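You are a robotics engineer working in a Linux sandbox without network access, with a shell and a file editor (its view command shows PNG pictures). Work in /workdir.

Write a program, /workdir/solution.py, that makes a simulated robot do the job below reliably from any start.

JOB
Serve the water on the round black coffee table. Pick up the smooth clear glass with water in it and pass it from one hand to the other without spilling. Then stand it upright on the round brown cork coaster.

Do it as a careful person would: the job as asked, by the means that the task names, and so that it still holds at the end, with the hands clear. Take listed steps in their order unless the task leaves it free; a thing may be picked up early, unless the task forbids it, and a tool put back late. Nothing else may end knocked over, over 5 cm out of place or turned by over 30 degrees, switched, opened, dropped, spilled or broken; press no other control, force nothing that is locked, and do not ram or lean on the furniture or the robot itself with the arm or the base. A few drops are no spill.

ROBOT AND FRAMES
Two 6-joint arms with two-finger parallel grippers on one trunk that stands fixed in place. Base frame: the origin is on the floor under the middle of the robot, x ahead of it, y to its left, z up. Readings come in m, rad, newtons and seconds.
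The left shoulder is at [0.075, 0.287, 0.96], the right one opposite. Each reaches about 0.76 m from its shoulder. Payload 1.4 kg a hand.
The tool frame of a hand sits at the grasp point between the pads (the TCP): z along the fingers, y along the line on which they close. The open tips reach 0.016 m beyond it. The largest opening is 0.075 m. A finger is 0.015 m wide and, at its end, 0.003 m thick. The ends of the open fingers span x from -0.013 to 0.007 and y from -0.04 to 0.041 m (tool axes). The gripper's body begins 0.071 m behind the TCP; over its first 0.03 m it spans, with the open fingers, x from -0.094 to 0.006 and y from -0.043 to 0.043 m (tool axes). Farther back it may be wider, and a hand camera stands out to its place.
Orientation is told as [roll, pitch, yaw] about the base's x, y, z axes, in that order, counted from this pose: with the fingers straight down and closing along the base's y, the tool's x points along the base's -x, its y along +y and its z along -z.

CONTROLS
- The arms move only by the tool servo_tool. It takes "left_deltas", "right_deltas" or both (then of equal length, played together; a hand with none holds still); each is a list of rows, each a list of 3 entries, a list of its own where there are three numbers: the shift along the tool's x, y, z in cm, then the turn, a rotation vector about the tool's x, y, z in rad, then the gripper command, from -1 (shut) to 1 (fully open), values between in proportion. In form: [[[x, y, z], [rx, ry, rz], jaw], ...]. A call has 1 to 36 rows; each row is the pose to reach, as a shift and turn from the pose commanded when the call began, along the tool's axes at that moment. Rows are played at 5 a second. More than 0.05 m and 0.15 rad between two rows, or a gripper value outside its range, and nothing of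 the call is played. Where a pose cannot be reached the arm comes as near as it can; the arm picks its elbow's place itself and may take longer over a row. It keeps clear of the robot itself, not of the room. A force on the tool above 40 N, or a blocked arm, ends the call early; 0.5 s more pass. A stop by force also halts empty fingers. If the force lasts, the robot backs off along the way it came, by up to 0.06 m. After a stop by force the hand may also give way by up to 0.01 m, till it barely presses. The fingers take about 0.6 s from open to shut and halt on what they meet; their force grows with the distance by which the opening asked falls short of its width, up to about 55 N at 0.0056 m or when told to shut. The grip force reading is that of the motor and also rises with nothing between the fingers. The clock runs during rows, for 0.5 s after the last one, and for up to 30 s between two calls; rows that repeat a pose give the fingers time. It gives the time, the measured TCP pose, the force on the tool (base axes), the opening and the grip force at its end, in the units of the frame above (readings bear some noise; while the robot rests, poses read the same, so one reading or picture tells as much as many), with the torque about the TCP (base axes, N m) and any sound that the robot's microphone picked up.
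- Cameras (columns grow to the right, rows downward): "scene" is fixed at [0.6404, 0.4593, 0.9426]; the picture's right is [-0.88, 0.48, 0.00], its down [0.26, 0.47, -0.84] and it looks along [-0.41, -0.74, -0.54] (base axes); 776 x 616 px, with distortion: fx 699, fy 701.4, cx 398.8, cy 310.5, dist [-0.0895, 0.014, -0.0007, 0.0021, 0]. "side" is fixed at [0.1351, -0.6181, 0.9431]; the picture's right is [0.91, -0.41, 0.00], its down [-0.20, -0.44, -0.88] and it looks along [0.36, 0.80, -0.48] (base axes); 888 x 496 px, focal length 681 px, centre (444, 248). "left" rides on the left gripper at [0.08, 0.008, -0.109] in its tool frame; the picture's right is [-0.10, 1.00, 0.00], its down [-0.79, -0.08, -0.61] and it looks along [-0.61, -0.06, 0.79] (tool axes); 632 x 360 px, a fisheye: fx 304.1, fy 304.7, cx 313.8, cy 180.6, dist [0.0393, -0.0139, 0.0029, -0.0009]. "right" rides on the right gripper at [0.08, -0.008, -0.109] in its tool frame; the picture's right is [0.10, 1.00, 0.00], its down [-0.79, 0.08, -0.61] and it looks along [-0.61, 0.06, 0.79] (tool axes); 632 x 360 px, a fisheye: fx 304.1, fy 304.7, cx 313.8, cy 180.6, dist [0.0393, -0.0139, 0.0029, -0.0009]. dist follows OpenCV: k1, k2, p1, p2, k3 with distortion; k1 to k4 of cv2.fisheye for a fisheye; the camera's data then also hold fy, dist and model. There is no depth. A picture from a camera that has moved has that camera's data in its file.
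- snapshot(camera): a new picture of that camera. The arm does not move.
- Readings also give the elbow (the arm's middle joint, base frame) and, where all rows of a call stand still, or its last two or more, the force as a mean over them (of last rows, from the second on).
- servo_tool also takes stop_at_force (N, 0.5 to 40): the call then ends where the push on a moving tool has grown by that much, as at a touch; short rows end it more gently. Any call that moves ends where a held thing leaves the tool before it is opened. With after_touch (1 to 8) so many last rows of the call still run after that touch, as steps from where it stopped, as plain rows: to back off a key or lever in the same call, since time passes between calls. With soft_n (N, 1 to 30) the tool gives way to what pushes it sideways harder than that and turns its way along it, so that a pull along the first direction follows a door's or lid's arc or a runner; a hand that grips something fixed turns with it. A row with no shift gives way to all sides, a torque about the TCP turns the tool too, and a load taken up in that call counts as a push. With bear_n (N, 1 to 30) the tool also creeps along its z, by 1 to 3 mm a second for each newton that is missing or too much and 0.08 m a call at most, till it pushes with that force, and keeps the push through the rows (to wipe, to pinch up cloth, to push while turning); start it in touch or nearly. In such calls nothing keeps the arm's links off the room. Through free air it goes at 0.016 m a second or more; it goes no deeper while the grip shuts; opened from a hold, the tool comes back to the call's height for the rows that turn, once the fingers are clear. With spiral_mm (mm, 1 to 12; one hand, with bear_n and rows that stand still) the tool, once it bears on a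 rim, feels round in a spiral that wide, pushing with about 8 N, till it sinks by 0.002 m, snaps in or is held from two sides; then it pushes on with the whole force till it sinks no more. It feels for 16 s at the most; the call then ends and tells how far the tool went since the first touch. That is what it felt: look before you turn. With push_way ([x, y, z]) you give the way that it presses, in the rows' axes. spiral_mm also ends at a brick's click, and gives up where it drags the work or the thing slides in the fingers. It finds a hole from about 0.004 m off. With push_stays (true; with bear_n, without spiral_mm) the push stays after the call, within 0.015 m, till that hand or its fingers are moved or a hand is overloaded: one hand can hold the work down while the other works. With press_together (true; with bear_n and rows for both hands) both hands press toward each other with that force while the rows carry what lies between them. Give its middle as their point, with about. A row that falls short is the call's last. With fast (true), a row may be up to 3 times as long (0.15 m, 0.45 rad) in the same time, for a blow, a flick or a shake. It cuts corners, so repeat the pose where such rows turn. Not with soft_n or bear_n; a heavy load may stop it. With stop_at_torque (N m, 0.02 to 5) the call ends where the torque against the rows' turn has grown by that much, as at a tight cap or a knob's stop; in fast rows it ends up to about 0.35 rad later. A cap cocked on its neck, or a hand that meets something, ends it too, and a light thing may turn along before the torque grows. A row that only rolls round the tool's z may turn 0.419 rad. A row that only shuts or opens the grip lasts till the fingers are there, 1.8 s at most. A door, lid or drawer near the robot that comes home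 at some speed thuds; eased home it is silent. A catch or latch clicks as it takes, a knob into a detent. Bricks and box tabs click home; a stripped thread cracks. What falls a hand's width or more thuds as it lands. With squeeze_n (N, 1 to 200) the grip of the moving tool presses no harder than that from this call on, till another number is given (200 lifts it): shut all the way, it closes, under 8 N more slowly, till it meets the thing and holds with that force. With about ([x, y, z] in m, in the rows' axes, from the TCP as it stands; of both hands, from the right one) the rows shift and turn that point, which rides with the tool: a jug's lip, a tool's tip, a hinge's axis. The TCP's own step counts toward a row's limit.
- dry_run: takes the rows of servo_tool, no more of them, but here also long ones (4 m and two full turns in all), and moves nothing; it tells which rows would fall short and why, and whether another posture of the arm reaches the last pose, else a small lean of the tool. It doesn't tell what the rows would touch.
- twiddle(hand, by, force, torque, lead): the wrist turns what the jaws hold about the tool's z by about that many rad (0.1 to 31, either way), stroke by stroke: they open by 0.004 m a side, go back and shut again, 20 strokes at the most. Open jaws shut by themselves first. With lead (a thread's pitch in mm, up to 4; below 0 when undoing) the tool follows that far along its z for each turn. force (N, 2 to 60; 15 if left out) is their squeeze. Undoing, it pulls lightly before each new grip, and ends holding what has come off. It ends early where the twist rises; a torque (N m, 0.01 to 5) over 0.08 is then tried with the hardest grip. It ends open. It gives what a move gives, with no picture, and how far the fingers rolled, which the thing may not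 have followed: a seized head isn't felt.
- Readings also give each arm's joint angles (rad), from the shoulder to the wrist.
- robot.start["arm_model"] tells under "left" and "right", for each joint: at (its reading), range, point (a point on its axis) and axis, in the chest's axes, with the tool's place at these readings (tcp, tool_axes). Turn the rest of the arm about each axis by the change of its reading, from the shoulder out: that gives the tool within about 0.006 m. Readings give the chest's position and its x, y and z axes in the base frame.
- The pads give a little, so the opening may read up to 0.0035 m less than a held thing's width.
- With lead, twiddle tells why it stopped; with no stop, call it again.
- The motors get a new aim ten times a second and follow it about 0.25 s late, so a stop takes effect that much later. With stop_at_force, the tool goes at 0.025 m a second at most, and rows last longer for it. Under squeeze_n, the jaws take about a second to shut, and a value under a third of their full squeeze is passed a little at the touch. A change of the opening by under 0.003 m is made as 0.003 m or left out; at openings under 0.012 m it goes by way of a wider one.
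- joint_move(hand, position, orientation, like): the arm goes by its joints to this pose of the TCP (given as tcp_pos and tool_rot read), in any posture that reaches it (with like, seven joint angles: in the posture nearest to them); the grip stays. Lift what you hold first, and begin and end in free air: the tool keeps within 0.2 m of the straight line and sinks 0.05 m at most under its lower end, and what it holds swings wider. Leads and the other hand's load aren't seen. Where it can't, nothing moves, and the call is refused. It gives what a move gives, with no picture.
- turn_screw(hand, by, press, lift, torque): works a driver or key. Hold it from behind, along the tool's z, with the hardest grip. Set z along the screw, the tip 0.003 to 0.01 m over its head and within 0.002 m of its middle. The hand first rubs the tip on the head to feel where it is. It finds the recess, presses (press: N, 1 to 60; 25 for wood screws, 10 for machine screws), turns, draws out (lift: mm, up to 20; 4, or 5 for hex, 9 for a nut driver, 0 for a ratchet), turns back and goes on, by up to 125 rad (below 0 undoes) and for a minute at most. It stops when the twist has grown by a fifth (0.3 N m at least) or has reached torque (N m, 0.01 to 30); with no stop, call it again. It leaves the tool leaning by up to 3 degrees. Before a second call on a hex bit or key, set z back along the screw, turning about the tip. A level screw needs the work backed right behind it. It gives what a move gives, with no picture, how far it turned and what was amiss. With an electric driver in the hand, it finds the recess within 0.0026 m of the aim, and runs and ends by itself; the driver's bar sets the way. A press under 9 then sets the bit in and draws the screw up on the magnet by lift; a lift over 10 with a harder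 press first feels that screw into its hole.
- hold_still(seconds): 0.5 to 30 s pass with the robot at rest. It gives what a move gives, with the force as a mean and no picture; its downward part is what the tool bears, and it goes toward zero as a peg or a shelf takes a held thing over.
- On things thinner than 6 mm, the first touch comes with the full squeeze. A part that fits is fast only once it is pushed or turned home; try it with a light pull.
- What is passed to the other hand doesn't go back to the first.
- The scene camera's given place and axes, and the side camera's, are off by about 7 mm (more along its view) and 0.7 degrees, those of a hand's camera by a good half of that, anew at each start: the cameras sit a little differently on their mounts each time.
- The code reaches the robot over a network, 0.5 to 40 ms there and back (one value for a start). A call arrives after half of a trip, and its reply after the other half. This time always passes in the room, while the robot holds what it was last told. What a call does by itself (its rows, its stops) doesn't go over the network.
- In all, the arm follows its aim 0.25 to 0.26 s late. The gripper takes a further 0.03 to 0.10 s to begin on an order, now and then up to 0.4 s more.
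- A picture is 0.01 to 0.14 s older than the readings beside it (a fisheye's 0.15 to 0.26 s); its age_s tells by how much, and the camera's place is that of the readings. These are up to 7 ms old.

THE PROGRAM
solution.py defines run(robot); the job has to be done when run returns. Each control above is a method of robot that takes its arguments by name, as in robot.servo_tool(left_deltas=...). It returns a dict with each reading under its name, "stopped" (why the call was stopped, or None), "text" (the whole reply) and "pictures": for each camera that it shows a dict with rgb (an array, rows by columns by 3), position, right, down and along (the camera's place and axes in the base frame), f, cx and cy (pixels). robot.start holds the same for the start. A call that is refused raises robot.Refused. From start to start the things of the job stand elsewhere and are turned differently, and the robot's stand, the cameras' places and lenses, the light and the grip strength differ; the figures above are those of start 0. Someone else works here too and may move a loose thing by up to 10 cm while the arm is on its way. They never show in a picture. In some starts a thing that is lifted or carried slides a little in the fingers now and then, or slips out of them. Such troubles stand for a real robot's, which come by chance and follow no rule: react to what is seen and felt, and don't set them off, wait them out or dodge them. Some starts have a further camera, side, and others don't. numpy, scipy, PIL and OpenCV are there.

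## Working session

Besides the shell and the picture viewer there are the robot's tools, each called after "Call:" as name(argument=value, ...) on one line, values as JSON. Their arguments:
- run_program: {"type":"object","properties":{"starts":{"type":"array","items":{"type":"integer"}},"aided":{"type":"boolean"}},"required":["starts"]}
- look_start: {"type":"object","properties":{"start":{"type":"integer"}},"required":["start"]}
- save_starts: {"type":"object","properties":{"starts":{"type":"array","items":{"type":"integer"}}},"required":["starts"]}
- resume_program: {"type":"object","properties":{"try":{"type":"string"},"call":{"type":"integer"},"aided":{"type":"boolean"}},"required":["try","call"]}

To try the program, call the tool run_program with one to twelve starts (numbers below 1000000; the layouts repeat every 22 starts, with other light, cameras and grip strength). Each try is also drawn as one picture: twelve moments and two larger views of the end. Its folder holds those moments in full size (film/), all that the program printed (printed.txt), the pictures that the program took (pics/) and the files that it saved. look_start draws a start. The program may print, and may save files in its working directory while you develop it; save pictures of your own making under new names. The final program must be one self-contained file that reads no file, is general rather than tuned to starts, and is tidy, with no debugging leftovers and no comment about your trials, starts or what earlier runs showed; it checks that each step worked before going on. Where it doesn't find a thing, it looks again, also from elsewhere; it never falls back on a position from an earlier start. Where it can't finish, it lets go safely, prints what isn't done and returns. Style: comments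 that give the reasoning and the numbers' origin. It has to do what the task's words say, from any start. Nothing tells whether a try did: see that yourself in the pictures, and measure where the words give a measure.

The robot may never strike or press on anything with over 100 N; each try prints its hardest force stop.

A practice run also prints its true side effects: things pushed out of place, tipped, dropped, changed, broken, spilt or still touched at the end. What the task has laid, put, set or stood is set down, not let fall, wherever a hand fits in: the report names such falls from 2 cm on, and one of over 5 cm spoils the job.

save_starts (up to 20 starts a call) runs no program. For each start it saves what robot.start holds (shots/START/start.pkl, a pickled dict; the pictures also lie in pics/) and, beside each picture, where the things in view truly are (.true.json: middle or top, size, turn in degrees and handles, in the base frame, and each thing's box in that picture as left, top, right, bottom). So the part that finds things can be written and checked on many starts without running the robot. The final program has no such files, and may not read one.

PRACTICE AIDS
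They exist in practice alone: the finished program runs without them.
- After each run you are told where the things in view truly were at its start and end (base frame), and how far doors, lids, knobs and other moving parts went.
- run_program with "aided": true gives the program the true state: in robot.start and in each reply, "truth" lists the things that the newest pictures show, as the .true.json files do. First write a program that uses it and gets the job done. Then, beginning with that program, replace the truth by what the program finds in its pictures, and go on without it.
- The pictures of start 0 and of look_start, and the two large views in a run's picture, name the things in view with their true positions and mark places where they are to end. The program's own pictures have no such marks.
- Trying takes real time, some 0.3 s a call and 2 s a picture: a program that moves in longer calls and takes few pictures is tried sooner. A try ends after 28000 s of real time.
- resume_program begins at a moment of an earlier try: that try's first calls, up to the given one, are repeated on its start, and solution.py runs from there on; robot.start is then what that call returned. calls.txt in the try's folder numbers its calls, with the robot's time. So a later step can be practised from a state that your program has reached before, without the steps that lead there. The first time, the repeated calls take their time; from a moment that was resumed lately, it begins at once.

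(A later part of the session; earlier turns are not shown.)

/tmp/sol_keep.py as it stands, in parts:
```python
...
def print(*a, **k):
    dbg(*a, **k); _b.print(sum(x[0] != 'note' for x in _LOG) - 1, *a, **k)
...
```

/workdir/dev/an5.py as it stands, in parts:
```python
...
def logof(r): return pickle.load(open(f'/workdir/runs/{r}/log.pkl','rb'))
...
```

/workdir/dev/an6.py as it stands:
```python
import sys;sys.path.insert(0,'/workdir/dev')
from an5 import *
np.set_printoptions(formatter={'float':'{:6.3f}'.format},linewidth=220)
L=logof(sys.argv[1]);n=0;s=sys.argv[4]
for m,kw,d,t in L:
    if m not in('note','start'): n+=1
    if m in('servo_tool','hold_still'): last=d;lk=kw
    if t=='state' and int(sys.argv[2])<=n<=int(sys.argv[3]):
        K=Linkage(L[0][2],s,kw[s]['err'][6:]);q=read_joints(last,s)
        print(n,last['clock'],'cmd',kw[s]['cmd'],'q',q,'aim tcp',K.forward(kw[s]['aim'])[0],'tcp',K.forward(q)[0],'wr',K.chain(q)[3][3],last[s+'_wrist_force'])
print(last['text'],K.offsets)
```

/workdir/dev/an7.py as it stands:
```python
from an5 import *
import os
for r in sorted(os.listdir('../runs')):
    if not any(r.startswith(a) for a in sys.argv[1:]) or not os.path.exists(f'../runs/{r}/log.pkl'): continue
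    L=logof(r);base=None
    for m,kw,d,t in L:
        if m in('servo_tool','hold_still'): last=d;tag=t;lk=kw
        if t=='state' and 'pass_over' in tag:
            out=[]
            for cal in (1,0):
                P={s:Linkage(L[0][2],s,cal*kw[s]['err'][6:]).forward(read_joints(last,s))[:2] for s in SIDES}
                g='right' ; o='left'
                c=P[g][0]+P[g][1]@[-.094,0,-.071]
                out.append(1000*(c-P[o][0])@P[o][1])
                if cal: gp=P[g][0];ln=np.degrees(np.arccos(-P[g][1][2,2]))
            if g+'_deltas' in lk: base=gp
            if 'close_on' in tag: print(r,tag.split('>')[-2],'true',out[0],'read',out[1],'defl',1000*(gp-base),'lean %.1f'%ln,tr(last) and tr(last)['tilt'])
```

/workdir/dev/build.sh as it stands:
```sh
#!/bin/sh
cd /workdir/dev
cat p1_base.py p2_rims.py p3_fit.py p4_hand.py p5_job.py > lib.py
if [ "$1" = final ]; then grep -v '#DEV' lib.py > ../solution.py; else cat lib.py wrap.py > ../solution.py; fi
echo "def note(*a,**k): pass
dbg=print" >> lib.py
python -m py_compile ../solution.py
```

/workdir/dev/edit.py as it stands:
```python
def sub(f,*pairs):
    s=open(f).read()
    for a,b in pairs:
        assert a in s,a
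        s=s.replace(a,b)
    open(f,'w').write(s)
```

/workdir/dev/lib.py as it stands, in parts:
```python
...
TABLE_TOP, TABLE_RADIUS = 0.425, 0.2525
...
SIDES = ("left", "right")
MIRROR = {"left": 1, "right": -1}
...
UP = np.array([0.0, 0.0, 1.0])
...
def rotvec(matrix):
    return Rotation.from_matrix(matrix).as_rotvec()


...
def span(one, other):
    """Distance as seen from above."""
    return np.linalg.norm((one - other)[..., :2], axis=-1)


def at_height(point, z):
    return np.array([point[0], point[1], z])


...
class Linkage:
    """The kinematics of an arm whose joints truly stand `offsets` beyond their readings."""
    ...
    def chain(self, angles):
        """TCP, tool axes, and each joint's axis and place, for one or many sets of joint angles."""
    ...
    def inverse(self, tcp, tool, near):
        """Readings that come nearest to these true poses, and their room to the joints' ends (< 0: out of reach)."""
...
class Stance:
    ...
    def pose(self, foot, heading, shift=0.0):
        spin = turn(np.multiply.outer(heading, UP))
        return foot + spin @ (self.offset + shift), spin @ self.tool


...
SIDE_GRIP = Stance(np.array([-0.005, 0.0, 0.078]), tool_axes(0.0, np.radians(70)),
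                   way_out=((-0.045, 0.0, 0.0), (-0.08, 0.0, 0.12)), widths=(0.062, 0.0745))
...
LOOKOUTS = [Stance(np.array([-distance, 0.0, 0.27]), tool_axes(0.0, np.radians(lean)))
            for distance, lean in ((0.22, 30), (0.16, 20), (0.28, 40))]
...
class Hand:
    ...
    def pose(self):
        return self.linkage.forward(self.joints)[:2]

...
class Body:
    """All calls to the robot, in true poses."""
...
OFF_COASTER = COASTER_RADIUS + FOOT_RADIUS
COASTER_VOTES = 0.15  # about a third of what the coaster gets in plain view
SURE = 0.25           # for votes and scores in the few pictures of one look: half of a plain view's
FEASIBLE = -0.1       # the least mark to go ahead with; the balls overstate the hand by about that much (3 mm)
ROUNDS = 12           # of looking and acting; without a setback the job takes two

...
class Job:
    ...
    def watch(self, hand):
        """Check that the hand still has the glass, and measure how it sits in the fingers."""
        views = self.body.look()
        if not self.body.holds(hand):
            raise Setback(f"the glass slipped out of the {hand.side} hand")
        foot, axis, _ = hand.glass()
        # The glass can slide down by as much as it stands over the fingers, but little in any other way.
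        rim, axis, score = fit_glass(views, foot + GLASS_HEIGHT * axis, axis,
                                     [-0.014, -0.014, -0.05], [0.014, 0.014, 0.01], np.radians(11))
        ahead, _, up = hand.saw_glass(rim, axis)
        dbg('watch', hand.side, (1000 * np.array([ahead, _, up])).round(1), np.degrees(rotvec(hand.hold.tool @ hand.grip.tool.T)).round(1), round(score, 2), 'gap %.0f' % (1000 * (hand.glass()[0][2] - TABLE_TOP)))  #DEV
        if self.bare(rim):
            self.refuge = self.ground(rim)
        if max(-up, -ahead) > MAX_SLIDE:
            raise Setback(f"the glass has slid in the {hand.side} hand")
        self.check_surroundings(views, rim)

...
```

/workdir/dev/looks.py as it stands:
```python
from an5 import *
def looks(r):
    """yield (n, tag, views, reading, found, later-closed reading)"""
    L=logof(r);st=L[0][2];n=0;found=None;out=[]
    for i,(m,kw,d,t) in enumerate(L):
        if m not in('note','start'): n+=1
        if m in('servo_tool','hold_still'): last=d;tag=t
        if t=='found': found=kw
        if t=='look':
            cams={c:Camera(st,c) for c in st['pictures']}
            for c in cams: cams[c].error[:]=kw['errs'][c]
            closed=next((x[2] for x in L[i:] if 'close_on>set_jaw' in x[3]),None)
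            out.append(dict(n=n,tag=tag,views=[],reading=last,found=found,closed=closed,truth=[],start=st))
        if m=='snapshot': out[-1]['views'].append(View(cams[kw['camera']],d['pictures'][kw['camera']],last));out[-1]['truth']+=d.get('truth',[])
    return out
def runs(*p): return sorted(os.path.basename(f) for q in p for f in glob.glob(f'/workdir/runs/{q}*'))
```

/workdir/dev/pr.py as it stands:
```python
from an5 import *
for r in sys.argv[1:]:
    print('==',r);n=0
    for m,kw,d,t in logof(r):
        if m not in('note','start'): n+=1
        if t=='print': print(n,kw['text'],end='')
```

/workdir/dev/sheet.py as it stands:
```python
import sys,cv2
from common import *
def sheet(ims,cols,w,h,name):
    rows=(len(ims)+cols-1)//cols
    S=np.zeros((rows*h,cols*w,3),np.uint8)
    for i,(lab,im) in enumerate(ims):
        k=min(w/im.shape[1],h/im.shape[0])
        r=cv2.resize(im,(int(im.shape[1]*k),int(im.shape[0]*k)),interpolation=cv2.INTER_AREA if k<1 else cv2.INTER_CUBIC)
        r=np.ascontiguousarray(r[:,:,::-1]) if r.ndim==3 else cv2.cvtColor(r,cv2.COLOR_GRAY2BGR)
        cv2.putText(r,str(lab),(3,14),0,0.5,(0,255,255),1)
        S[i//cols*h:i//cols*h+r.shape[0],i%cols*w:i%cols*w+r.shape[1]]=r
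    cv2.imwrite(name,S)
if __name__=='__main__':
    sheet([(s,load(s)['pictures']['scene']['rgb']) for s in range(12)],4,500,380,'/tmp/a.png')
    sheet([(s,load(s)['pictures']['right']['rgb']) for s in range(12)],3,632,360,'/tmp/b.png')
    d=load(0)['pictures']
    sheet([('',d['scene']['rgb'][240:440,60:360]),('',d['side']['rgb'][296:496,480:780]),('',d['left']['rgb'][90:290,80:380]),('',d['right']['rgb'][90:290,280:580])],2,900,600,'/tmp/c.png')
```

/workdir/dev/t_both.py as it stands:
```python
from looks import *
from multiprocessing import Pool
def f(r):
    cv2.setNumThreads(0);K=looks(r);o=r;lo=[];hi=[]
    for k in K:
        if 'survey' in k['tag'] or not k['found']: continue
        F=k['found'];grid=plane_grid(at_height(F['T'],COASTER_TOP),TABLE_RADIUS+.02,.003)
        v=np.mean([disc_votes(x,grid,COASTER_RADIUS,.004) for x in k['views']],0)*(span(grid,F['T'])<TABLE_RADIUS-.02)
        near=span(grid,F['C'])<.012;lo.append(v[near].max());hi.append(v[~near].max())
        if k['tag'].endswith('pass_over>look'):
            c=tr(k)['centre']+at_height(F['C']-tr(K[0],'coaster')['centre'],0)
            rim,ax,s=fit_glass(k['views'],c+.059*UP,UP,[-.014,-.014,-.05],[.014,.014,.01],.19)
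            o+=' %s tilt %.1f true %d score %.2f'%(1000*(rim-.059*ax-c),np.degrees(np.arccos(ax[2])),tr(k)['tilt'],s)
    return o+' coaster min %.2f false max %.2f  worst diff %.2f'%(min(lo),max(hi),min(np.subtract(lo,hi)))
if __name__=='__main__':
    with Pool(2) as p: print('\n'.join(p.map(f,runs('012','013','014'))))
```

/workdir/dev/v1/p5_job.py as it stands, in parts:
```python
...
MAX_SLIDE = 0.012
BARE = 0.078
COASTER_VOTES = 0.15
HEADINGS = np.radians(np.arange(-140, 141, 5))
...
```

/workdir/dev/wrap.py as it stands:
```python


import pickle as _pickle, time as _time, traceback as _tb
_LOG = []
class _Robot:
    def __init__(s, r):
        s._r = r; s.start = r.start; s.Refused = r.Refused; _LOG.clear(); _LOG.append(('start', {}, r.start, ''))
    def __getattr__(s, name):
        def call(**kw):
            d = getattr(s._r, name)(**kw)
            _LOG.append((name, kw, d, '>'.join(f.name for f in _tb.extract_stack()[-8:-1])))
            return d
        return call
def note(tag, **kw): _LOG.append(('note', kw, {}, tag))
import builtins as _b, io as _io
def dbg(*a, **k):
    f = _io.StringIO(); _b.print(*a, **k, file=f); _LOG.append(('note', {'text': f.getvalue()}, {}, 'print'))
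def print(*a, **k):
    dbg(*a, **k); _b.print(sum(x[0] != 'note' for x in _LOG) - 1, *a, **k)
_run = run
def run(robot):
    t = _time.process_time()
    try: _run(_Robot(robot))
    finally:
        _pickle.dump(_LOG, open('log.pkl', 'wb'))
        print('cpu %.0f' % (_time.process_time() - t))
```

```bash
cd /workdir/dev; python - <<'E'
from edit import sub
sub('t_both.py',("hi.append(v[~near].max())","hi.append(v[span(grid,F['C'])>.03].max())"),("if k['tag'].endswith('pass_over>look'):","if 0:"))
E
python t_both.py
```

```text
012_start0 coaster min 0.21 false max 0.13  worst diff 0.14
012_start109 coaster min 0.19 false max 0.11  worst diff 0.12
012_start6 coaster min 0.29 false max 0.11  worst diff 0.21
013_start102 coaster min 0.19 false max 0.11  worst diff 0.11
013_start104 coaster min 0.29 false max 0.11  worst diff 0.20
013_start105 coaster min 0.35 false max 0.12  worst diff 0.26
013_start107 coaster min 0.27 false max 0.12  worst diff 0.22
013_start108 coaster min 0.26 false max 0.15  worst diff 0.17
013_start110 coaster min 0.25 false max 0.14  worst diff 0.15
013_start13 coaster min 0.20 false max 0.14  worst diff 0.14
013_start14 coaster min 0.26 false max 0.09  worst diff 0.19
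013_start18 coaster min 0.18 false max 0.11  worst diff 0.12
013_start3 coaster min 0.16 false max 0.11  worst diff 0.13
014_start105 coaster min 0.30 false max 0.13  worst diff 0.21
014_start107 coaster min 0.30 false max 0.13  worst diff 0.22
014_start200 coaster min 0.30 false max 0.13  worst diff 0.22
014_start201 coaster min 0.29 false max 0.14  worst diff 0.22
014_start202 coaster min 0.17 false max 0.10  worst diff 0.13
014_start203 coaster min 0.21 false max 0.15  worst diff 0.14
014_start204 coaster min 0.26 false max 0.11  worst diff 0.20
014_start205 coaster min 0.24 false max 0.16  worst diff 0.16
014_start206 coaster min 0.25 false max 0.09  worst diff 0.18
014_start207 coaster min 0.26 false max 0.10  worst diff 0.20
014_start208 coaster min 0.27 false max 0.16  worst diff 0.21
014_start209 coaster min 0.29 false max 0.15  worst diff 0.23
```

```bash
cd /workdir/dev; python - <<'E'
from edit import sub
sub('p5_job.py',("""COASTER_VOTES = 0.15  # about a third of what the coaster gets in plain view
SURE = 0.25           # for votes and scores in the few pictures of one look: half of a plain view's
FEASIBLE = -0.1       # the least mark to go ahead with; the balls overstate the hand by about that much (3 mm)
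ROUNDS = 12           # of""","""SURE = 0.25        # the least votes or score to believe in: half of what a thing in plain view gets
FEASIBLE = -0.1    # the least mark to go ahead with; the balls overstate the hand by about that much (3 mm)
ROUNDS = 12        # of"""),("COASTER_VOTES","SURE"),
("""        if max(-up, -ahead) > MAX_SLIDE:
""","""        # Deeper in the fingers the glass is held as well as before, but the other hand can no longer come in.
        if -up > MAX_SLIDE or (-ahead > MAX_SLIDE and not self.receiver.hold):
"""))
E
./build.sh
```

```text
(no output)
```

Call:
run_program(starts=[203,210,211,212,213,214,215,216,217,218,219,220], aided=true)

```text
start 203: the program ran to its end; ended at 271 s after 219 calls; force stops 0; side effects: none; picture: runs/016_start203/film.png
truly, at the start (base frame, m): used clear glass middle [0.527, -0.155, 0.484], turned -103.0 degrees; coaster middle [0.395, -0.073, 0.428], turned 76.0 degrees; used amber glass middle [0.616, -0.227, 0.486], turned 45.0 degrees; used paper cup middle [0.572, 0.038, 0.464], turned 10.0 degrees; used smoked glass middle [0.707, -0.003, 0.486], turned 45.0 degrees; used paper cup middle [0.704, -0.105, 0.464], turned 165.0 degrees; round coffee table middle [0.571, -0.096, 0.212], turned 45.0 degrees
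truly, at the end (base frame, m): used clear glass middle [0.397, -0.077, 0.49], turned -152.0 degrees; coaster middle [0.395, -0.073, 0.428], turned 76.0 degrees; used paper cup middle [0.572, 0.038, 0.464], turned 10.0 degrees; used amber glass middle [0.616, -0.227, 0.486], turned 45.0 degrees; used smoked glass middle [0.707, -0.003, 0.486], turned 45.0 degrees; used paper cup middle [0.704, -0.105, 0.464], turned 165.0 degrees; round coffee table middle [0.571, -0.096, 0.212], turned 45.0 degrees
47 Setback: stopped in row 8 (right hand): the held thing left the tool; the commanded pose is now the measured one.
96 Setback: stopped in row 9 (right hand): the held thing left the tool; the commanded pose is now the measured one.
219 Done: the glass was passed from hand to hand and stands on the coaster.
219 cpu 61

start 210: the program ran to its end; ended at 151 s after 127 calls; force stops 0; side effects: none; picture: runs/016_start210/film.png
truly, at the start (base frame, m): used clear glass middle [0.57, -0.058, 0.484], turned -89.0 degrees; coaster middle [0.463, 0.039, 0.428], turned 9.0 degrees; used paper cup middle [0.506, 0.156, 0.464], turned 55.0 degrees; used smoked glass middle [0.631, 0.222, 0.486], turned 90.0 degrees; used paper cup middle [0.701, 0.148, 0.464], turned -150.0 degrees
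truly, at the end (base frame, m): used clear glass middle [0.462, 0.037, 0.49], turned -73.0 degrees; coaster middle [0.463, 0.039, 0.428], turned 9.0 degrees; used paper cup middle [0.506, 0.156, 0.464], turned 55.0 degrees; used smoked glass middle [0.631, 0.222, 0.486], turned 90.0 degrees; used paper cup middle [0.701, 0.148, 0.464], turned -150.0 degrees; used amber glass middle [0.725, 0.0, 0.486], turned 90.0 degrees; round coffee table middle [0.601, 0.06, 0.212], turned 90.0 degrees
127 Done: the glass was passed from hand to hand and stands on the coaster.
127 cpu 39

start 211: the program ran to its end; ended at 374 s after 295 calls; force stops 0; side effects: glass clear is still touched; picture: runs/016_start211/film.png
truly, at the start (base frame, m): used clear glass middle [0.397, 0.12, 0.484], turned 40.0 degrees; coaster middle [0.367, 0.244, 0.428], turned -142.0 degrees; used paper cup middle [0.492, 0.294, 0.464], turned 10.0 degrees; used smoked glass middle [0.627, 0.252, 0.486], turned 45.0 degrees
truly, at the end (base frame, m): used clear glass middle [0.372, 0.24, 0.535], turned 10.0 degrees; coaster middle [0.367, 0.244, 0.428], turned -142.0 degrees; used paper cup middle [0.492, 0.294, 0.464], turned 10.0 degrees; used smoked glass middle [0.627, 0.252, 0.486], turned 45.0 degrees; used amber glass middle [0.536, 0.028, 0.486], turned 45.0 degrees; round coffee table middle [0.491, 0.159, 0.212], turned 45.0 degrees; used paper cup middle [0.624, 0.15, 0.464], turned 165.0 degrees
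46 Setback: the glass has slid in the right hand.
110 Setback: an arm did not get where it was sent.
173 Setback: an arm did not get where it was sent.
229 Setback: the glass has slid in the right hand.
287 Setback: an arm did not get where it was sent.
288 Setback: an arm did not get where it was sent.
289 Setback: an arm did not get where it was sent.
290 Setback: an arm did not get where it was sent.
291 Setback: an arm did not get where it was sent.
292 Setback: an arm did not get where it was sent.
293 Setback: an arm did not get where it was sent.
294 Setback: an arm did not get where it was sent.
295 Not done: the hands are not clear, since an arm did not get where it was sent.
295 Not done: the glass was not passed from one hand to the other.
295 Not done: the glass has not been seen standing upright on the coaster after a pass.
295 cpu 70

start 212: the program ran to its end; ended at 155 s after 127 calls; force stops 0; side effects: none; picture: runs/016_start212/film.png
truly, at the start (base frame, m): used clear glass middle [0.576, -0.004, 0.484], turned -90.0 degrees; coaster middle [0.42, 0.051, 0.428], turned 48.0 degrees; used paper cup middle [0.596, 0.132, 0.464], turned 10.0 degrees; used amber glass middle [0.639, -0.133, 0.486], turned 45.0 degrees; used smoked glass middle [0.73, 0.091, 0.486], turned 45.0 degrees; used paper cup middle [0.727, -0.011, 0.464], turned 165.0 degrees
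truly, at the end (base frame, m): used clear glass middle [0.421, 0.053, 0.49], turned -46.0 degrees; coaster middle [0.42, 0.051, 0.428], turned 48.0 degrees; used paper cup middle [0.596, 0.132, 0.464], turned 10.0 degrees; used amber glass middle [0.639, -0.133, 0.486], turned 45.0 degrees; used smoked glass middle [0.73, 0.091, 0.486], turned 45.0 degrees; used paper cup middle [0.727, -0.011, 0.464], turned 165.0 degrees; round coffee table middle [0.595, -0.002, 0.212], turned 45.0 degrees
127 Done: the glass was passed from hand to hand and stands on the coaster.
127 cpu 38

start 213: the program ran to its end; ended at 156 s after 127 calls; force stops 0; side effects: none; picture: runs/016_start213/film.png
truly, at the start (base frame, m): used clear glass middle [0.494, -0.226, 0.484], turned 84.0 degrees; coaster middle [0.419, 0.035, 0.428], turned -41.0 degrees; used paper cup middle [0.579, 0.066, 0.464], turned 10.0 degrees; used smoked glass middle [0.713, 0.024, 0.486], turned 45.0 degrees; used amber glass middle [0.622, -0.199, 0.486], turned 45.0 degrees; used paper cup middle [0.71, -0.077, 0.464], turned 165.0 degrees; round coffee table middle [0.578, -0.069, 0.212], turned 45.0 degrees
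truly, at the end (base frame, m): used clear glass middle [0.42, 0.031, 0.49], turned 102.0 degrees; coaster middle [0.42, 0.034, 0.428], turned -41.0 degrees; used paper cup middle [0.579, 0.066, 0.464], turned 10.0 degrees; used amber glass middle [0.622, -0.199, 0.486], turned 45.0 degrees; used smoked glass middle [0.713, 0.024, 0.486], turned 45.0 degrees; used paper cup middle [0.71, -0.077, 0.464], turned 165.0 degrees; round coffee table middle [0.578, -0.069, 0.212], turned 45.0 degrees
99 Setback: the glass has slid in the left hand.
127 Done: the glass was passed from hand to hand and stands on the coaster.
127 cpu 37

start 214: the program ran to its end; ended at 151 s after 127 calls; force stops 0; side effects: none; picture: runs/016_start214/film.png
truly, at the start (base frame, m): used clear glass middle [0.615, -0.091, 0.484], turned 130.0 degrees; coaster middle [0.503, 0.069, 0.428], turned -142.0 degrees; used paper cup middle [0.684, 0.15, 0.464], turned 10.0 degrees
truly, at the end (base frame, m): used clear glass middle [0.509, 0.068, 0.49], turned 158.0 degrees; coaster middle [0.503, 0.069, 0.428], turned -142.0 degrees; used paper cup middle [0.684, 0.15, 0.464], turned 10.0 degrees; used amber glass middle [0.728, -0.115, 0.486], turned 45.0 degrees; used smoked glass middle [0.818, 0.109, 0.486], turned 45.0 degrees
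127 Done: the glass was passed from hand to hand and stands on the coaster.
127 cpu 39

start 215: the program ran to its end; ended at 155 s after 127 calls; force stops 0; side effects: none; picture: runs/016_start215/film.png
truly, at the start (base frame, m): used clear glass middle [0.375, -0.036, 0.484], turned -155.0 degrees; coaster middle [0.503, 0.034, 0.428], turned -38.0 degrees; used amber glass middle [0.595, -0.101, 0.486], turned 45.0 degrees; used paper cup middle [0.551, 0.164, 0.464], turned 10.0 degrees; used paper cup middle [0.683, 0.021, 0.464], turned 165.0 degrees; round coffee table middle [0.55, 0.03, 0.212], turned 45.0 degrees; used smoked glass middle [0.686, 0.123, 0.486], turned 45.0 degrees
truly, at the end (base frame, m): used clear glass middle [0.505, 0.037, 0.49], turned -172.0 degrees; coaster middle [0.504, 0.034, 0.428], turned -38.0 degrees; used paper cup middle [0.551, 0.164, 0.464], turned 10.0 degrees; used amber glass middle [0.595, -0.101, 0.486], turned 45.0 degrees; used smoked glass middle [0.686, 0.123, 0.486], turned 45.0 degrees; used paper cup middle [0.683, 0.021, 0.464], turned 165.0 degrees; round coffee table middle [0.55, 0.03, 0.212], turned 45.0 degrees
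127 Done: the glass was passed from hand to hand and stands on the coaster.
127 cpu 38

start 216: the program ran to its end; ended at 173 s after 139 calls; force stops 0; side effects: none; picture: runs/016_start216/film.png
truly, at the start (base frame, m): used clear glass middle [0.296, -0.094, 0.484], turned -57.0 degrees; coaster middle [0.392, -0.023, 0.428], turned -134.0 degrees; used paper cup middle [0.499, 0.036, 0.464], turned 10.0 degrees; used smoked glass middle [0.634, -0.005, 0.486], turned 45.0 degrees; used amber glass middle [0.543, -0.229, 0.486], turned 45.0 degrees; used paper cup middle [0.631, -0.107, 0.464], turned 165.0 degrees; round coffee table middle [0.498, -0.098, 0.212], turned 45.0 degrees
truly, at the end (base frame, m): used clear glass middle [0.392, -0.023, 0.49], turned -150.0 degrees; coaster middle [0.392, -0.023, 0.428], turned -134.0 degrees; used amber glass middle [0.543, -0.229, 0.486], turned 45.0 degrees; used paper cup middle [0.499, 0.036, 0.464], turned 10.0 degrees; used smoked glass middle [0.634, -0.005, 0.486], turned 45.0 degrees; used paper cup middle [0.631, -0.107, 0.464], turned 165.0 degrees; round coffee table middle [0.498, -0.098, 0.212], turned 45.0 degrees
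139 Done: the glass was passed from hand to hand and stands on the coaster.
139 cpu 43

start 217: the program ran to its end; ended at 152 s after 127 calls; force stops 0; side effects: none; picture: runs/016_start217/film.png
truly, at the start (base frame, m): used clear glass middle [0.544, -0.028, 0.484], turned -14.0 degrees; coaster middle [0.568, 0.139, 0.428], turned 125.0 degrees; used paper cup middle [0.718, 0.184, 0.464], turned 10.0 degrees
truly, at the end (base frame, m): used clear glass middle [0.573, 0.14, 0.49], turned 9.0 degrees; coaster middle [0.568, 0.139, 0.428], turned 125.0 degrees; used paper cup middle [0.718, 0.184, 0.464], turned 10.0 degrees; used amber glass middle [0.762, -0.081, 0.486], turned 45.0 degrees
127 Done: the glass was passed from hand to hand and stands on the coaster.
127 cpu 39

start 218: the program ran to its end; ended at 152 s after 127 calls; force stops 0; side effects: none; picture: runs/016_start218/film.png
truly, at the start (base frame, m): used clear glass middle [0.517, -0.059, 0.484], turned -37.0 degrees; coaster middle [0.553, 0.078, 0.428], turned -74.0 degrees; used amber glass middle [0.549, -0.228, 0.486], turned 0.0 degrees; used paper cup middle [0.697, -0.204, 0.464], turned 120.0 degrees; used smoked glass middle [0.771, -0.134, 0.486], turned 0.0 degrees; used paper cup middle [0.706, -0.01, 0.464], turned -35.0 degrees; round coffee table middle [0.61, -0.104, 0.212], turned 0.0 degrees
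truly, at the end (base frame, m): used clear glass middle [0.556, 0.077, 0.49], turned -45.0 degrees; coaster middle [0.553, 0.078, 0.428], turned -74.0 degrees; used amber glass middle [0.549, -0.228, 0.486], turned 0.0 degrees; used paper cup middle [0.697, -0.204, 0.464], turned 120.0 degrees; used paper cup middle [0.706, -0.01, 0.464], turned -35.0 degrees; used smoked glass middle [0.771, -0.134, 0.486], turned 0.0 degrees; round coffee table middle [0.61, -0.104, 0.212], turned 0.0 degrees
127 Done: the glass was passed from hand to hand and stands on the coaster.
127 cpu 39

start 219: the program ran to its end; ended at 156 s after 133 calls; force stops 0; side effects: none; picture: runs/016_start219/film.png
truly, at the start (base frame, m): used clear glass middle [0.494, -0.167, 0.484], turned -47.0 degrees; coaster middle [0.449, 0.036, 0.428], turned -4.0 degrees; used amber glass middle [0.651, -0.192, 0.486], turned 45.0 degrees; used paper cup middle [0.608, 0.074, 0.464], turned 10.0 degrees; used smoked glass middle [0.742, 0.032, 0.486], turned 45.0 degrees
truly, at the end (base frame, m): used clear glass middle [0.451, 0.032, 0.49], turned -33.0 degrees; coaster middle [0.449, 0.036, 0.428], turned -4.0 degrees; used paper cup middle [0.608, 0.074, 0.464], turned 10.0 degrees; used amber glass middle [0.651, -0.192, 0.486], turned 45.0 degrees; used smoked glass middle [0.742, 0.032, 0.486], turned 45.0 degrees; used paper cup middle [0.739, -0.07, 0.464], turned 165.0 degrees
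133 Done: the glass was passed from hand to hand and stands on the coaster.
133 cpu 40

start 220: the program ran to its end; ended at 157 s after 133 calls; force stops 0; side effects: none; picture: runs/016_start220/film.png
truly, at the start (base frame, m): used clear glass middle [0.474, -0.224, 0.484], turned -46.0 degrees; coaster middle [0.468, -0.021, 0.428], turned 9.0 degrees; used paper cup middle [0.547, 0.083, 0.464], turned 10.0 degrees; used amber glass middle [0.591, -0.182, 0.486], turned 45.0 degrees; used smoked glass middle [0.681, 0.042, 0.486], turned 45.0 degrees; used paper cup middle [0.678, -0.06, 0.464], turned 165.0 degrees; round coffee table middle [0.546, -0.051, 0.212], turned 45.0 degrees
truly, at the end (base frame, m): used clear glass middle [0.47, -0.025, 0.49], turned -40.0 degrees; coaster middle [0.468, -0.022, 0.428], turned 9.0 degrees; used paper cup middle [0.547, 0.083, 0.464], turned 10.0 degrees; used amber glass middle [0.591, -0.182, 0.486], turned 45.0 degrees; used smoked glass middle [0.681, 0.042, 0.486], turned 45.0 degrees; used paper cup middle [0.678, -0.06, 0.464], turned 165.0 degrees; round coffee table middle [0.546, -0.051, 0.212], turned 45.0 degrees
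133 Done: the glass was passed from hand to hand and stands on the coaster.
133 cpu 41
```

```bash
cd /workdir/dev; python pr.py 016_start211 | cut -c1-200; python an5.py 016_start211 95 115;  python an5.py 016_start211 275 296; python an7.py 016_start211; cat > txt.py <<'E'
from an5 import *
L=logof(sys.argv[1]);n=0
for m,kw,d,t in L:
    if m not in('note','start'): n+=1
    if m in('servo_tool','hold_still'):
        x=[l for l in d['text'].split('\n') if l and not l.startswith(('left_','right_','chest','clock','truth')) and 'joints allow' not in l]
        if any(k in d['text'] for k in sys.argv[2:]): print(n,t[-30:],x)
E
python txt.py 016_start211 'out of reach'
```

```text
== 016_start211
18 coaster [0.364 0.246 0.431] 0.36
18 [(0.0347, [0.395, 0.122, 0.543], 0.61), (0.0315, [0.622, 0.155, 0.503], 0.5), (0.0445, [0.536, 0.032, 0.547], 0.42), (0.0315, [0.488, 0.297, 0.503], 0.41), (0.0445, [0.628, 0.26, 0.547], 0.15)]
18 standing [-0.3 -0.4  0.4] [-0.2 -0.2] 0.61
18 pick right 75.0 0.7 70.0
24 standing [-1.3  0.7 -2.9] [-0.  0.] 0.43
24    coaster [0. 0. 0.] 0.26
32 standing [4.  1.5 4. ] [0.1 0. ] 0.41
32 sideways -0.0
46 watch right [-11.8  -0.5 -39.4] [-3.2 -1.5  0. ] 0.32 gap 6
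46 Setback: the glass has slid in the right hand.
48 sunk [1.3 4.  4.6]
69 coaster [0.364 0.246 0.431] 0.35
69 [(0.0347, [0.394, 0.113, 0.543], 0.49), (0.0315, [0.622, 0.155, 0.503], 0.43), (0.0445, [0.535, 0.032, 0.547], 0.4), (0.0315, [0.488, 0.297, 0.503], 0.33), (0.0445, [0.626, 0.258, 0.547], 0.17)]
69 standing [-0.2  0.6  0.5] [0.  0.1] 0.55
69 pick right 80.0 0.76 70.0
75 standing [-0.4  0.4 -1.6] [ 0.5 -0.2] 0.42
75    coaster [0. 0. 0.] 0.33
83 standing [-0.8 -0.1 -1.8] [-0.6 -0.3] 0.45
83 sideways -3.8
97 watch right [ 0.6  4.8 -3.6] [ 1.2 -0.9 -0. ] 0.39 gap 38
97    coaster [0. 0. 0.] 0.34
97 pass [1.0, 0.4, 0.35, -0.11] [0.364 0.246 0.431] 70.0 25.0
103 watch right [-0.8  2.8 -3.2] [0.4 0.2 0. ] 0.34 gap 48
103    coaster [-3.  0.  0.] 0.32
109 watch right [-2.2  2.4 -1.2] [2.4 0.9 0. ] 0.36 gap 49
109    coaster [0. 0. 0.] 0.31
110 Setback: an arm did not get where it was sent.
117 sunk [-0.6  0.5  0.7]
138 coaster [0.364 0.246 0.431] 0.28
138 [(0.0347, [0.382, 0.164, 0.543], 0.47), (0.0445, [0.536, 0.032, 0.547], 0.4), (0.0315, [0.623, 0.155, 0.503], 0.38), (0.0315, [0.49, 0.299, 0.503], 0.29), (0.0445, [0.626, 0.26, 0.547], 0.18)]
138 standing [ 0.4 -0.4  0. ] [ 0.  -0.5] 0.51
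138 pick right 70.0 0.42 70.0
144 standing [-1.1 -0.  -2.7] [-0.4 -0.8] 0.43
144    coaster [0. 0. 0.] 0.3
152 standing [-0.8  0.4 -2.9] [-1.1 -0.3] 0.4
152 sideways -5.9
166 watch right [ 6.5  5.5 -1.5] [ 1.6 -0.8 -0. ] 0.41 gap 41
166    coaster [0. 3. 0.] 0.3
166 pass [1.0, 0.4, 0.35, -0.11] [0.364 0.249 0.431] 70.0 25.0
172 watch right [ 4.8  2.3 -1.6] [ 1.1 -0.9 -0. ] 0.41 gap 46
172    coaster [ 0. -3.  0.] 0.29
173 Setback: an arm did not get where it was sent.
180 sunk [ 0.  -0.5 -1.9]
201 coaster [0.361 0.246 0.431] 0.28
201 [(0.0347, [0.385, 0.17, 0.543], 0.48), (0.0315, [0.622, 0.155, 0.503], 0.47), (0.0445, [0.536, 0.032, 0.547], 0.4), (0.0315, [0.488, 0.297, 0.503], 0.38), (0.0445, [0.625, 0.261, 0.547], 0.16)]
201 standing [-1.   0.6  0.3] [-0.1  0.2] 0.53
201 pick right 65.0 0.35 70.0
207 standing [-1.2  0.3 -1.5] [-1.   0.3] 0.44
207    coaster [0. 3. 0.] 0.33
215 standing [-1.4  0.8  1.8] [-3.3  1.6] 0.4
215 sideways -2.9
229 watch right [-11.8   3.8 -40.7] [ 3.6 -3.5 -0.1] 0.39 gap -1
229 Setback: the glass has slid in the right hand.
231 sunk [-1.4 -2.7 -3.3]
252 coaster [0.364 0.246 0.431] 0.28
252 [(0.0347, [0.371, 0.156, 0.543], 0.46), (0.0315, [0.623, 0.155, 0.503], 0.42), (0.0445, [0.535, 0.032, 0.547], 0.36), (0.0315, [0.491, 0.297, 0.503], 0.31), (0.0445, [0.625, 0.258, 0.547], 0.18)]
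252 standing [0.8 0.5 0.6] [-0.1 -0.4] 0.5
252 pick right 75.0 0.55 70.0
258 standing [-2.1 -0.2 -3.6] [-0.1 -0.1] 0.47
258    coaster [-3.  0.  0.] 0.29
266 standing [3.4 0.8 2.3] [ 0.4 -0.2] 0.4
266 sideways 0.3
280 watch right [-0.3  2.8 -3.7] [ 0.  -0.6 -0. ] 0.35 gap 37
280    coaster [3. 0. 0.] 0.31
280 pass [1.0, 0.4, 0.35, -0.11] [0.364 0.246 0.431] 70.0 25.0
286 watch right [-1.4  2.3 -6. ] [ 0.6 -1.7 -0. ] 0.4 gap 45
286    coaster [0. 3. 0.] 0.32
287 Setback: an arm did not get where it was sent.
288 Setback: an arm did not get where it was sent.
289 Setback: an arm did not get where it was sent.
290 Setback: an arm did not get where it was sent.
291 Setback: an arm did not get where it was sent.
292 Setback: an arm did not get where it was sent.
293 Setback: an arm did not get where it was sent.
294 Setback: an arm did not get where it was sent.
295 Not done: the hands are not clear, since an arm did not get where it was sent.
295 Not done: the glass was not passed from one hand to the other.
295 Not done: the glass has not been seen standing upright on the coaster after a pass.
      ## watch right [ 0.6  4.8 -3.6] [ 1.2 -0.9 -0. ] 0.39 gap 38
      ## coaster [0. 0. 0.] 0.34
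      ## pass [1.0, 0.4, 0.35, -0.11] [0.364 0.246 0.431] 70.0 25.0
 98 124.6 n>pass_over>carry>move |r [   5    2  -21] ln 71.1 rl -0.4 w 71.8 e [   4   -2    7] t 1 gap 49 
 99 125.6 _over>carry>watch>look |r [   5    2  -21] ln 71.1 rl -0.4 w 71.8 e [   4   -2    7] t 1 gap 49 
      ## watch right [-0.8  2.8 -3.2] [0.4 0.2 0. ] 0.34 gap 48
      ## coaster [-3.  0.  0.] 0.32
104 130.2 n>pass_over>carry>move |r [   4    2  -22] ln 71.1 rl -0.3 w 71.8 e [   5   -1    7] t 1 gap 47 
105 131.2 _over>carry>watch>look |r [   4    2  -22] ln 71.1 rl -0.2 w 71.8 e [   5   -1    7] t 1 gap 47 
      ## watch right [-2.2  2.4 -1.2] [2.4 0.9 0. ] 0.36 gap 49
      ## coaster [0. 0. 0.] 0.31
110 134.9 n>pass_over>carry>move |r [   3    0  -23] ln 71.1 rl -0.5 w 71.8 e [  -8  -10    9] t 1 gap 46 
      ## Setback: an arm did not get where it was sent.
111 136.6 >>let_go>set_down>move |r [   2    5  -24] ln 68.9 rl  2.6 w 71.8 e [  -1    4   -4] t 3 gap 41 
112 142.3 >>let_go>set_down>move |r [   4    5  -22] ln 67.6 rl  3.2 w 71.8 e [  -7    5  -12] t 4 gap 35 
113 145.6 >>let_go>set_down>move |r [   3    4  -22] ln 68.7 rl  2.8 w 71.8 e [  -3    4   -5] t 3 gap 6 
114 146.5 let_go>set_down>settle |r [   3    5  -21] ln 68.6 rl  2.7 w 71.8 e [  -2    1   -4] t 3 gap 7 
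115 147.4 let_go>set_down>settle |r [   2    6  -22] ln 68.8 rl  2.5 w 71.8 e [  -1    1   -2] t 3 gap 8 
275 356.0   go_on>pick_up>settle |r [   4    3  -22] ln 70.0 rl -0.1 w 72.2 e [   0    0    0] t 1 gap 37 
276 357.0 _on>pick_up>watch>look |r [   4    3  -21] ln 70.0 rl -0.1 w 72.2 e [   0    0    0] t 1 gap 38 
      ## watch right [-0.3  2.8 -3.7] [ 0.  -0.6 -0. ] 0.35 gap 37
      ## coaster [3. 0. 0.] 0.31
      ## pass [1.0, 0.4, 0.35, -0.11] [0.364 0.246 0.431] 70.0 25.0
281 363.2 n>pass_over>carry>move |r [   4    2  -22] ln 70.9 rl -0.6 w 72.2 e [   4   -1    7] t 1 gap 48 
282 364.2 _over>carry>watch>look |r [   3    1  -22] ln 71.0 rl -0.6 w 72.2 e [   5    0    8] t 1 gap 48 
      ## watch right [-1.4  2.3 -6. ] [ 0.6 -1.7 -0. ] 0.4 gap 45
      ## coaster [0. 3. 0.] 0.32
287 368.2 n>pass_over>carry>move |r [   4    1  -22] ln 70.8 rl -0.5 w 72.2 e [  -6   -6    8] t 1 gap 51 
      ## Setback: an arm did not get where it was sent.
288 368.9 >>let_go>set_down>move |r [   4    1  -22] ln 70.8 rl -0.5 w 72.2 e [   1    2    0] t 1 gap 51 
      ## Setback: an arm did not get where it was sent.
289 369.6 >>let_go>set_down>move |r [   4    1  -22] ln 70.8 rl -0.5 w 72.2 e [   1    1    0] t 1 gap 51 
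      ## Setback: an arm did not get where it was sent.
290 370.4 >>let_go>set_down>move |r [   4    1  -22] ln 70.8 rl -0.5 w 72.2 e [   1    2    0] t 1 gap 51 
      ## Setback: an arm did not get where it was sent.
291 371.1 >>let_go>set_down>move |r [   3    1  -23] ln 70.9 rl -0.5 w 72.2 e [   2    1    1] t 1 gap 51 
      ## Setback: an arm did not get where it was sent.
292 371.8 >>let_go>set_down>move |r [   3    1  -23] ln 70.9 rl -0.5 w 72.2 e [   1    2    0] t 1 gap 51 
      ## Setback: an arm did not get where it was sent.
293 372.5 >>let_go>set_down>move |r [   3   -0  -23] ln 70.9 rl -0.5 w 72.2 e [   1    3    0] t 1 gap 51 
      ## Setback: an arm did not get where it was sent.
294 373.2 >>let_go>set_down>move |r [   3   -0  -23] ln 70.9 rl -0.5 w 72.2 e [   1    2    0] t 1 gap 51 
      ## Setback: an arm did not get where it was sent.
295 373.9 >>let_go>set_down>move |r [   3   -0  -23] ln 70.9 rl -0.5 w 72.2 e [   1    2    0] t 1 gap 51 
      ## Not done: the hands are not clear, since an arm did not get where it was sent.
      ## Not done: the glass was not passed from one hand to the other.
      ## Not done: the glass has not been seen standing upright on the coaster after a pass.
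110 o_on>pass_over>carry>move>play ["right hand out of reach, approached as far as the arm can: row 6 (row 6: the arm would meet the robot's body; short by 0.008 m and 0.017 rad)"]
173 o_on>pass_over>carry>move>play ["right hand out of reach, approached as far as the arm can: row 5 (row 5: the arm would meet the robot's body; short by 0.008 m and 0.0 rad)"]
287 o_on>pass_over>carry>move>play ["right hand out of reach, approached as far as the arm can: row 6 (row 6: the arm would meet the robot's body; short by 0.005 m and 0.0 rad)"]
288 >run>let_go>set_down>move>play ["right hand out of reach, approached as far as the arm can: row 1 (row 1: the arm would meet the robot's body; short by 0.006 m and 0.017 rad)"]
289 >run>let_go>set_down>move>play ["right hand out of reach, approached as far as the arm can: row 1 (row 1: the arm would meet the robot's body; short by 0.006 m and 0.017 rad)"]
290 >run>let_go>set_down>move>play ["right hand out of reach, approached as far as the arm can: row 1 (row 1: the arm would meet the robot's body; short by 0.006 m and 0.017 rad)"]
291 >run>let_go>set_down>move>play ["right hand out of reach, approached as far as the arm can: row 1 (row 1: the arm would meet the robot's body; short by 0.006 m and 0.017 rad)"]
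292 >run>let_go>set_down>move>play ["right hand out of reach, approached as far as the arm can: row 1 (row 1: the arm would meet the robot's body; short by 0.005 m and 0.017 rad)"]
293 >run>let_go>set_down>move>play ["right hand out of reach, approached as far as the arm can: row 1 (row 1: the arm would meet the robot's body; short by 0.005 m and 0.017 rad)"]
294 >run>let_go>set_down>move>play ["right hand out of reach, approached as far as the arm can: row 1 (row 1: the arm would meet the robot's body; short by 0.005 m and 0.017 rad)"]
295 >run>let_go>set_down>move>play ["right hand out of reach, approached as far as the arm can: row 1 (row 1: the arm would meet the robot's body; short by 0.005 m and 0.017 rad)"]
```

```bash
cd /workdir/dev; for n in 110 173 287; do python an6.py 016_start211 $n $n right | head -1; done; python an6.py 016_start211 287 287 right | tail -1;  python an6.py 013_start13 57 58 right | head -2;  python an6.py 013_start13 57 58 right | tail -1; python - <<'E'
from an5 import *
L=logof('016_start211');st=L[0][2]
np.set_printoptions(formatter={'float':'{:6.3f}'.format},linewidth=220)
for s in SIDES:
    K=Linkage(st,s,np.zeros(6));print(K.ends,K.points,K.axes,K.home,sep='\n')
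print(st['chest position'],st['chest axes'])
E
grep -n "dry_run" e?.py | head
```

```text
110 134.9 cmd [ 1.023  1.896  0.848 -0.894  1.384 -0.090] q [ 0.988  1.868  0.958 -0.888  1.333 -0.119] aim tcp [ 0.360  0.243  0.544] tcp [ 0.367  0.232  0.553] wr [ 0.283  0.039  0.668] [-2.1, -2.7, 0.2]
173 219.4 cmd [ 1.012  1.881  0.853 -0.902  1.369 -0.100] q [ 0.984  1.869  0.963 -0.897  1.351 -0.108] aim tcp [ 0.361  0.242  0.545] tcp [ 0.371  0.229  0.552] wr [ 0.284  0.037  0.667] [-2.9, -4.7, 2.7]
287 368.2 cmd [ 1.014  1.865  0.844 -0.870  1.373 -0.104] q [ 0.995  1.862  0.937 -0.857  1.346 -0.115] aim tcp [ 0.365  0.246  0.549] tcp [ 0.369  0.238  0.557] wr [ 0.284  0.045  0.674] [-2.6, -4.7, 3.3]
chest axes: [[1.0, 0.0, 0.0], [0.0, 1.0, 0.0], [0.0, 0.0, 1.0]] [ 0.001 -0.023  0.034 -0.038 -0.003  0.025]
57 58.5 cmd [ 1.018  1.909  0.837 -0.919  1.379 -0.098] q [ 0.983  1.873  0.962 -0.915  1.328 -0.115] aim tcp [ 0.364  0.242  0.545] tcp [ 0.370  0.230  0.553] wr [ 0.283  0.035  0.666] [-2.8, -4.3, 3.5]
58 59.5 cmd [ 1.018  1.909  0.837 -0.919  1.379 -0.098] q [ 0.983  1.873  0.962 -0.915  1.328 -0.115] aim tcp [ 0.364  0.242  0.545] tcp [ 0.370  0.230  0.553] wr [ 0.283  0.035  0.666] [-3.1, -5.8, 3.6]
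chest axes: [[1.0, 0.0, 0.0], [0.0, 1.0, 0.0], [0.0, 0.0, 1.0]] [-0.001 -0.022  0.031 -0.034 -0.003  0.012]
[[-2.563 -1.516  0.055 -1.516  0.055 -2.039]
 [ 2.999  2.039  3.034  1.516  3.087  2.039]]
[[ 0.060  0.300  0.919]
 [ 0.080  0.304  0.960]
 [ 0.244  0.337  1.164]
 [ 0.337  0.356  0.931]
 [ 0.376  0.364  0.857]
 [ 0.337  0.356  0.821]]
[[ 0.000  0.000 -1.000]
 [-0.197  0.980  0.000]
 [-0.197  0.980  0.000]
 [-0.197  0.980  0.000]
 [ 0.980  0.197  0.002]
 [-0.000 -0.007  1.000]]
[-0.199  0.686  2.308  0.146  1.577 -0.210]
[[-2.563 -1.516  0.055 -1.516  0.055 -2.039]
 [ 2.999  2.039  3.034  1.516  3.087  2.039]]
[[ 0.060 -0.300  0.919]
 [ 0.080 -0.304  0.960]
 [ 0.265 -0.346  1.143]
 [ 0.444 -0.387  0.970]
 [ 0.482 -0.395  0.896]
 [ 0.443 -0.387  0.861]]
[[ 0.000  0.000  1.000]
 [ 0.221  0.975  0.000]
 [ 0.221  0.975  0.000]
 [ 0.221  0.975  0.000]
 [-0.975  0.221  0.008]
 [-0.010 -0.008 -1.000]]
[-0.223  0.804  1.765  0.581  1.581 -0.219]
[0.0002, 0.0001, 0.96] [[1.0, 0.0, 0.0], [0.0, 1.0, 0.0], [0.0, 0.0, 1.0]]
e1.py:3:    print(robot.dry_run(left_deltas=[[[0,0,0],[0,0,0],1]]))
e1.py:9:        print(th,dy,robot.dry_run(**x.rows(dict(left=([.45,dy,.68],tool(rad(-90),rad(th))),right=([.52,-dy,.68],tool(rad(90),rad(th))))))['text'])
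```

View /workdir/runs/016_start211/film.png

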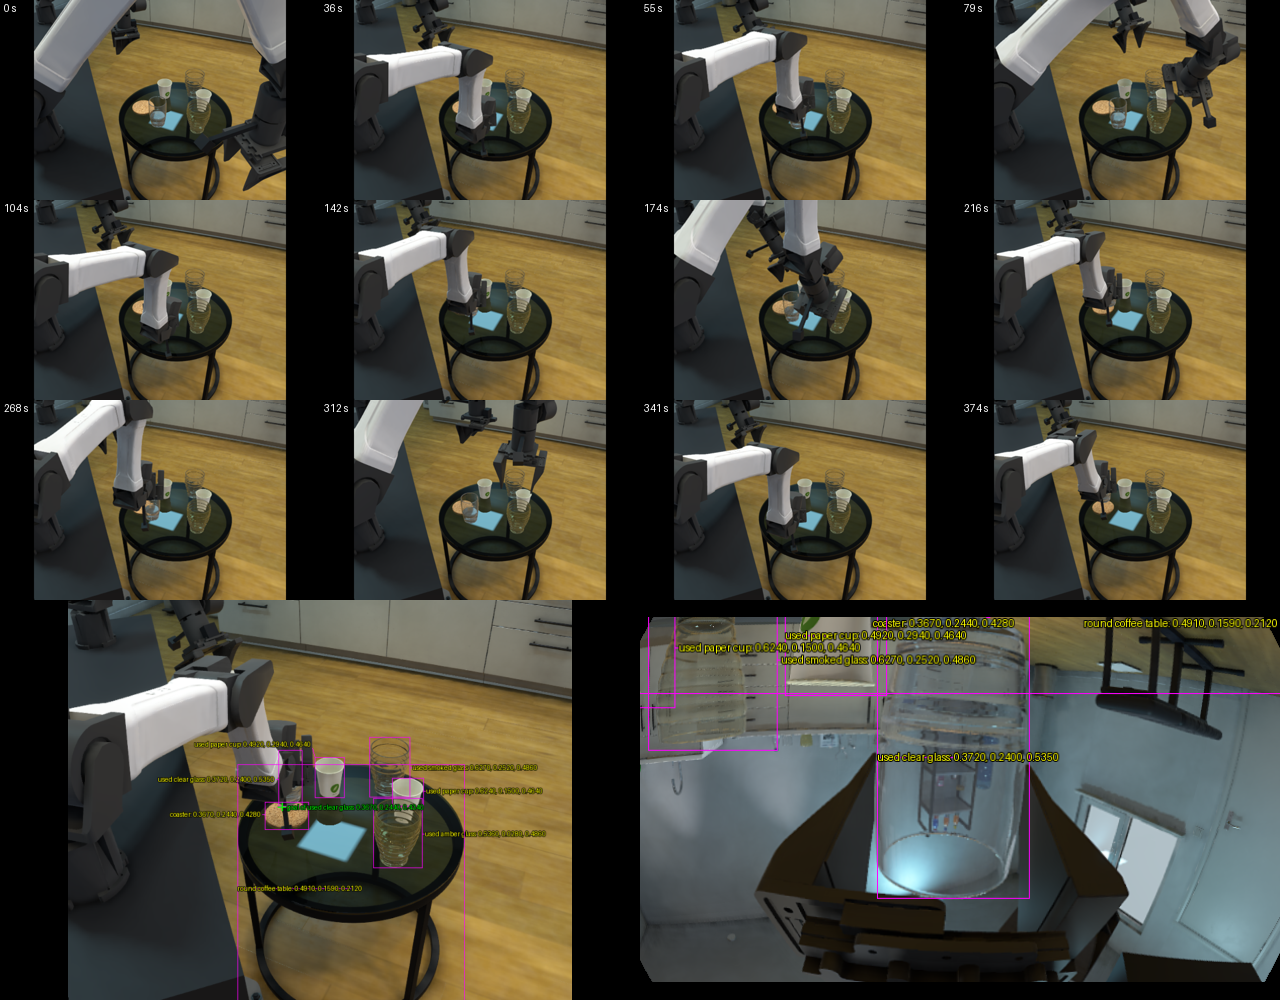

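```bash
cd /workdir/dev; cat > e9.py <<'E'

def run(robot):
    import pickle,re
    body=Body(robot);out=[];rng=np.random.default_rng(1)
    for hand in body.hands:
      K=hand.linkage;m=MIRROR[hand.side];n=0
      while n<(170 if m<0 else 60):
        kind=rng.integers(4)
        st,shift=[(SIDE_GRIP,rng.uniform(0,.06)*UP),(SIDE_GRIP,np.array(SIDE_GRIP.way_out[1])),(hand.pinches[0],rng.uniform(0,.15)*UP),(LOOKOUTS[rng.integers(3)],0.0)][kind]
        r=rng.uniform(.25,.7);h=-m*rng.uniform(-.5,.7)
        q,room=K.inverse(*st.pose(at_height(hand.shoulder,TABLE_TOP)+[r,0,0],h,shift),K.home)
        if room<0.01: continue
        n+=1;q=q.copy();q[0]=0.2
        path=[K.home+(q-K.home)*s for s in np.linspace(0,1,7)[1:]]+[np.r_[y,q[1:]] for y in np.linspace(.5,1.37,30)]
        o,A=K.chain(K.home)[:2];T,R=K.chain(np.array(path))[:2]
        rows=[[a.tolist(),b.tolist(),1.0] for a,b in zip(100*(T-o)@A,rotvec(A.T@R))]
        try: t=robot.dry_run(**{hand.side+'_deltas':rows})['text']
        except robot.Refused as e: t='REFUSED '+str(e)
        out.append((hand.side,kind,np.array(path),t))
        if n<3: print(t[:600])
    pickle.dump((out,{k:v for k,v in robot.start.items() if k!='pictures'}),open('dry.pkl','wb'))
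E
cat lib.py e9.py > ../solution.py
```

```text
(no output)
```

Call:
run_program(starts=[211], aided=true)

```text
start 211: the program ran to its end; ended at 6 s after 230 calls; force stops 0; side effects: none; picture: runs/017_start211/film.png
truly, at the start (base frame, m): used clear glass middle [0.397, 0.12, 0.484], turned 40.0 degrees; coaster middle [0.367, 0.244, 0.428], turned -142.0 degrees; used paper cup middle [0.492, 0.294, 0.464], turned 10.0 degrees; used smoked glass middle [0.627, 0.252, 0.486], turned 45.0 degrees
truly, at the end (base frame, m): used clear glass middle [0.397, 0.12, 0.484], turned 40.0 degrees; coaster middle [0.367, 0.244, 0.428], turned -142.0 degrees; used paper cup middle [0.492, 0.294, 0.464], turned 10.0 degrees; used smoked glass middle [0.627, 0.252, 0.486], turned 45.0 degrees
left hand would fall short: row 31, 32, 33, 34, 35, 36 (row 31: the arm would meet the robot's body; short by 0.019 m and 0.035 rad; no clear posture reaches the last pose from here; it does with the tool turned by [-0.07, 0.157, -0.489] rad about the base axes)
left hand would fall short: row 22, 23, 24, 25, 26, 27, 28, 29, 30, 31, 32, 33, 34, 35, 36 (row 22: the arm would meet the robot's body; short by 0.013 m and 0.035 rad; no clear posture reaches the last pose from here)
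right hand would fall short: row 16, 17, 18, 19, 20, 21, 22, 23, 24, 25, 26, 27, 28, 29, 30, 31, 32, 33, 34, 35, 36 (row 16: the arm would meet the robot's body; short by 0.008 m and 0.035 rad; no clear posture reaches the last pose from here)
right hand would fall short: row 25, 26, 27, 28, 29, 30, 31, 32, 33, 34, 35, 36 (row 25: the arm would meet the robot's body; short by 0.005 m and 0.017 rad; no clear posture reaches the last pose from here)
```

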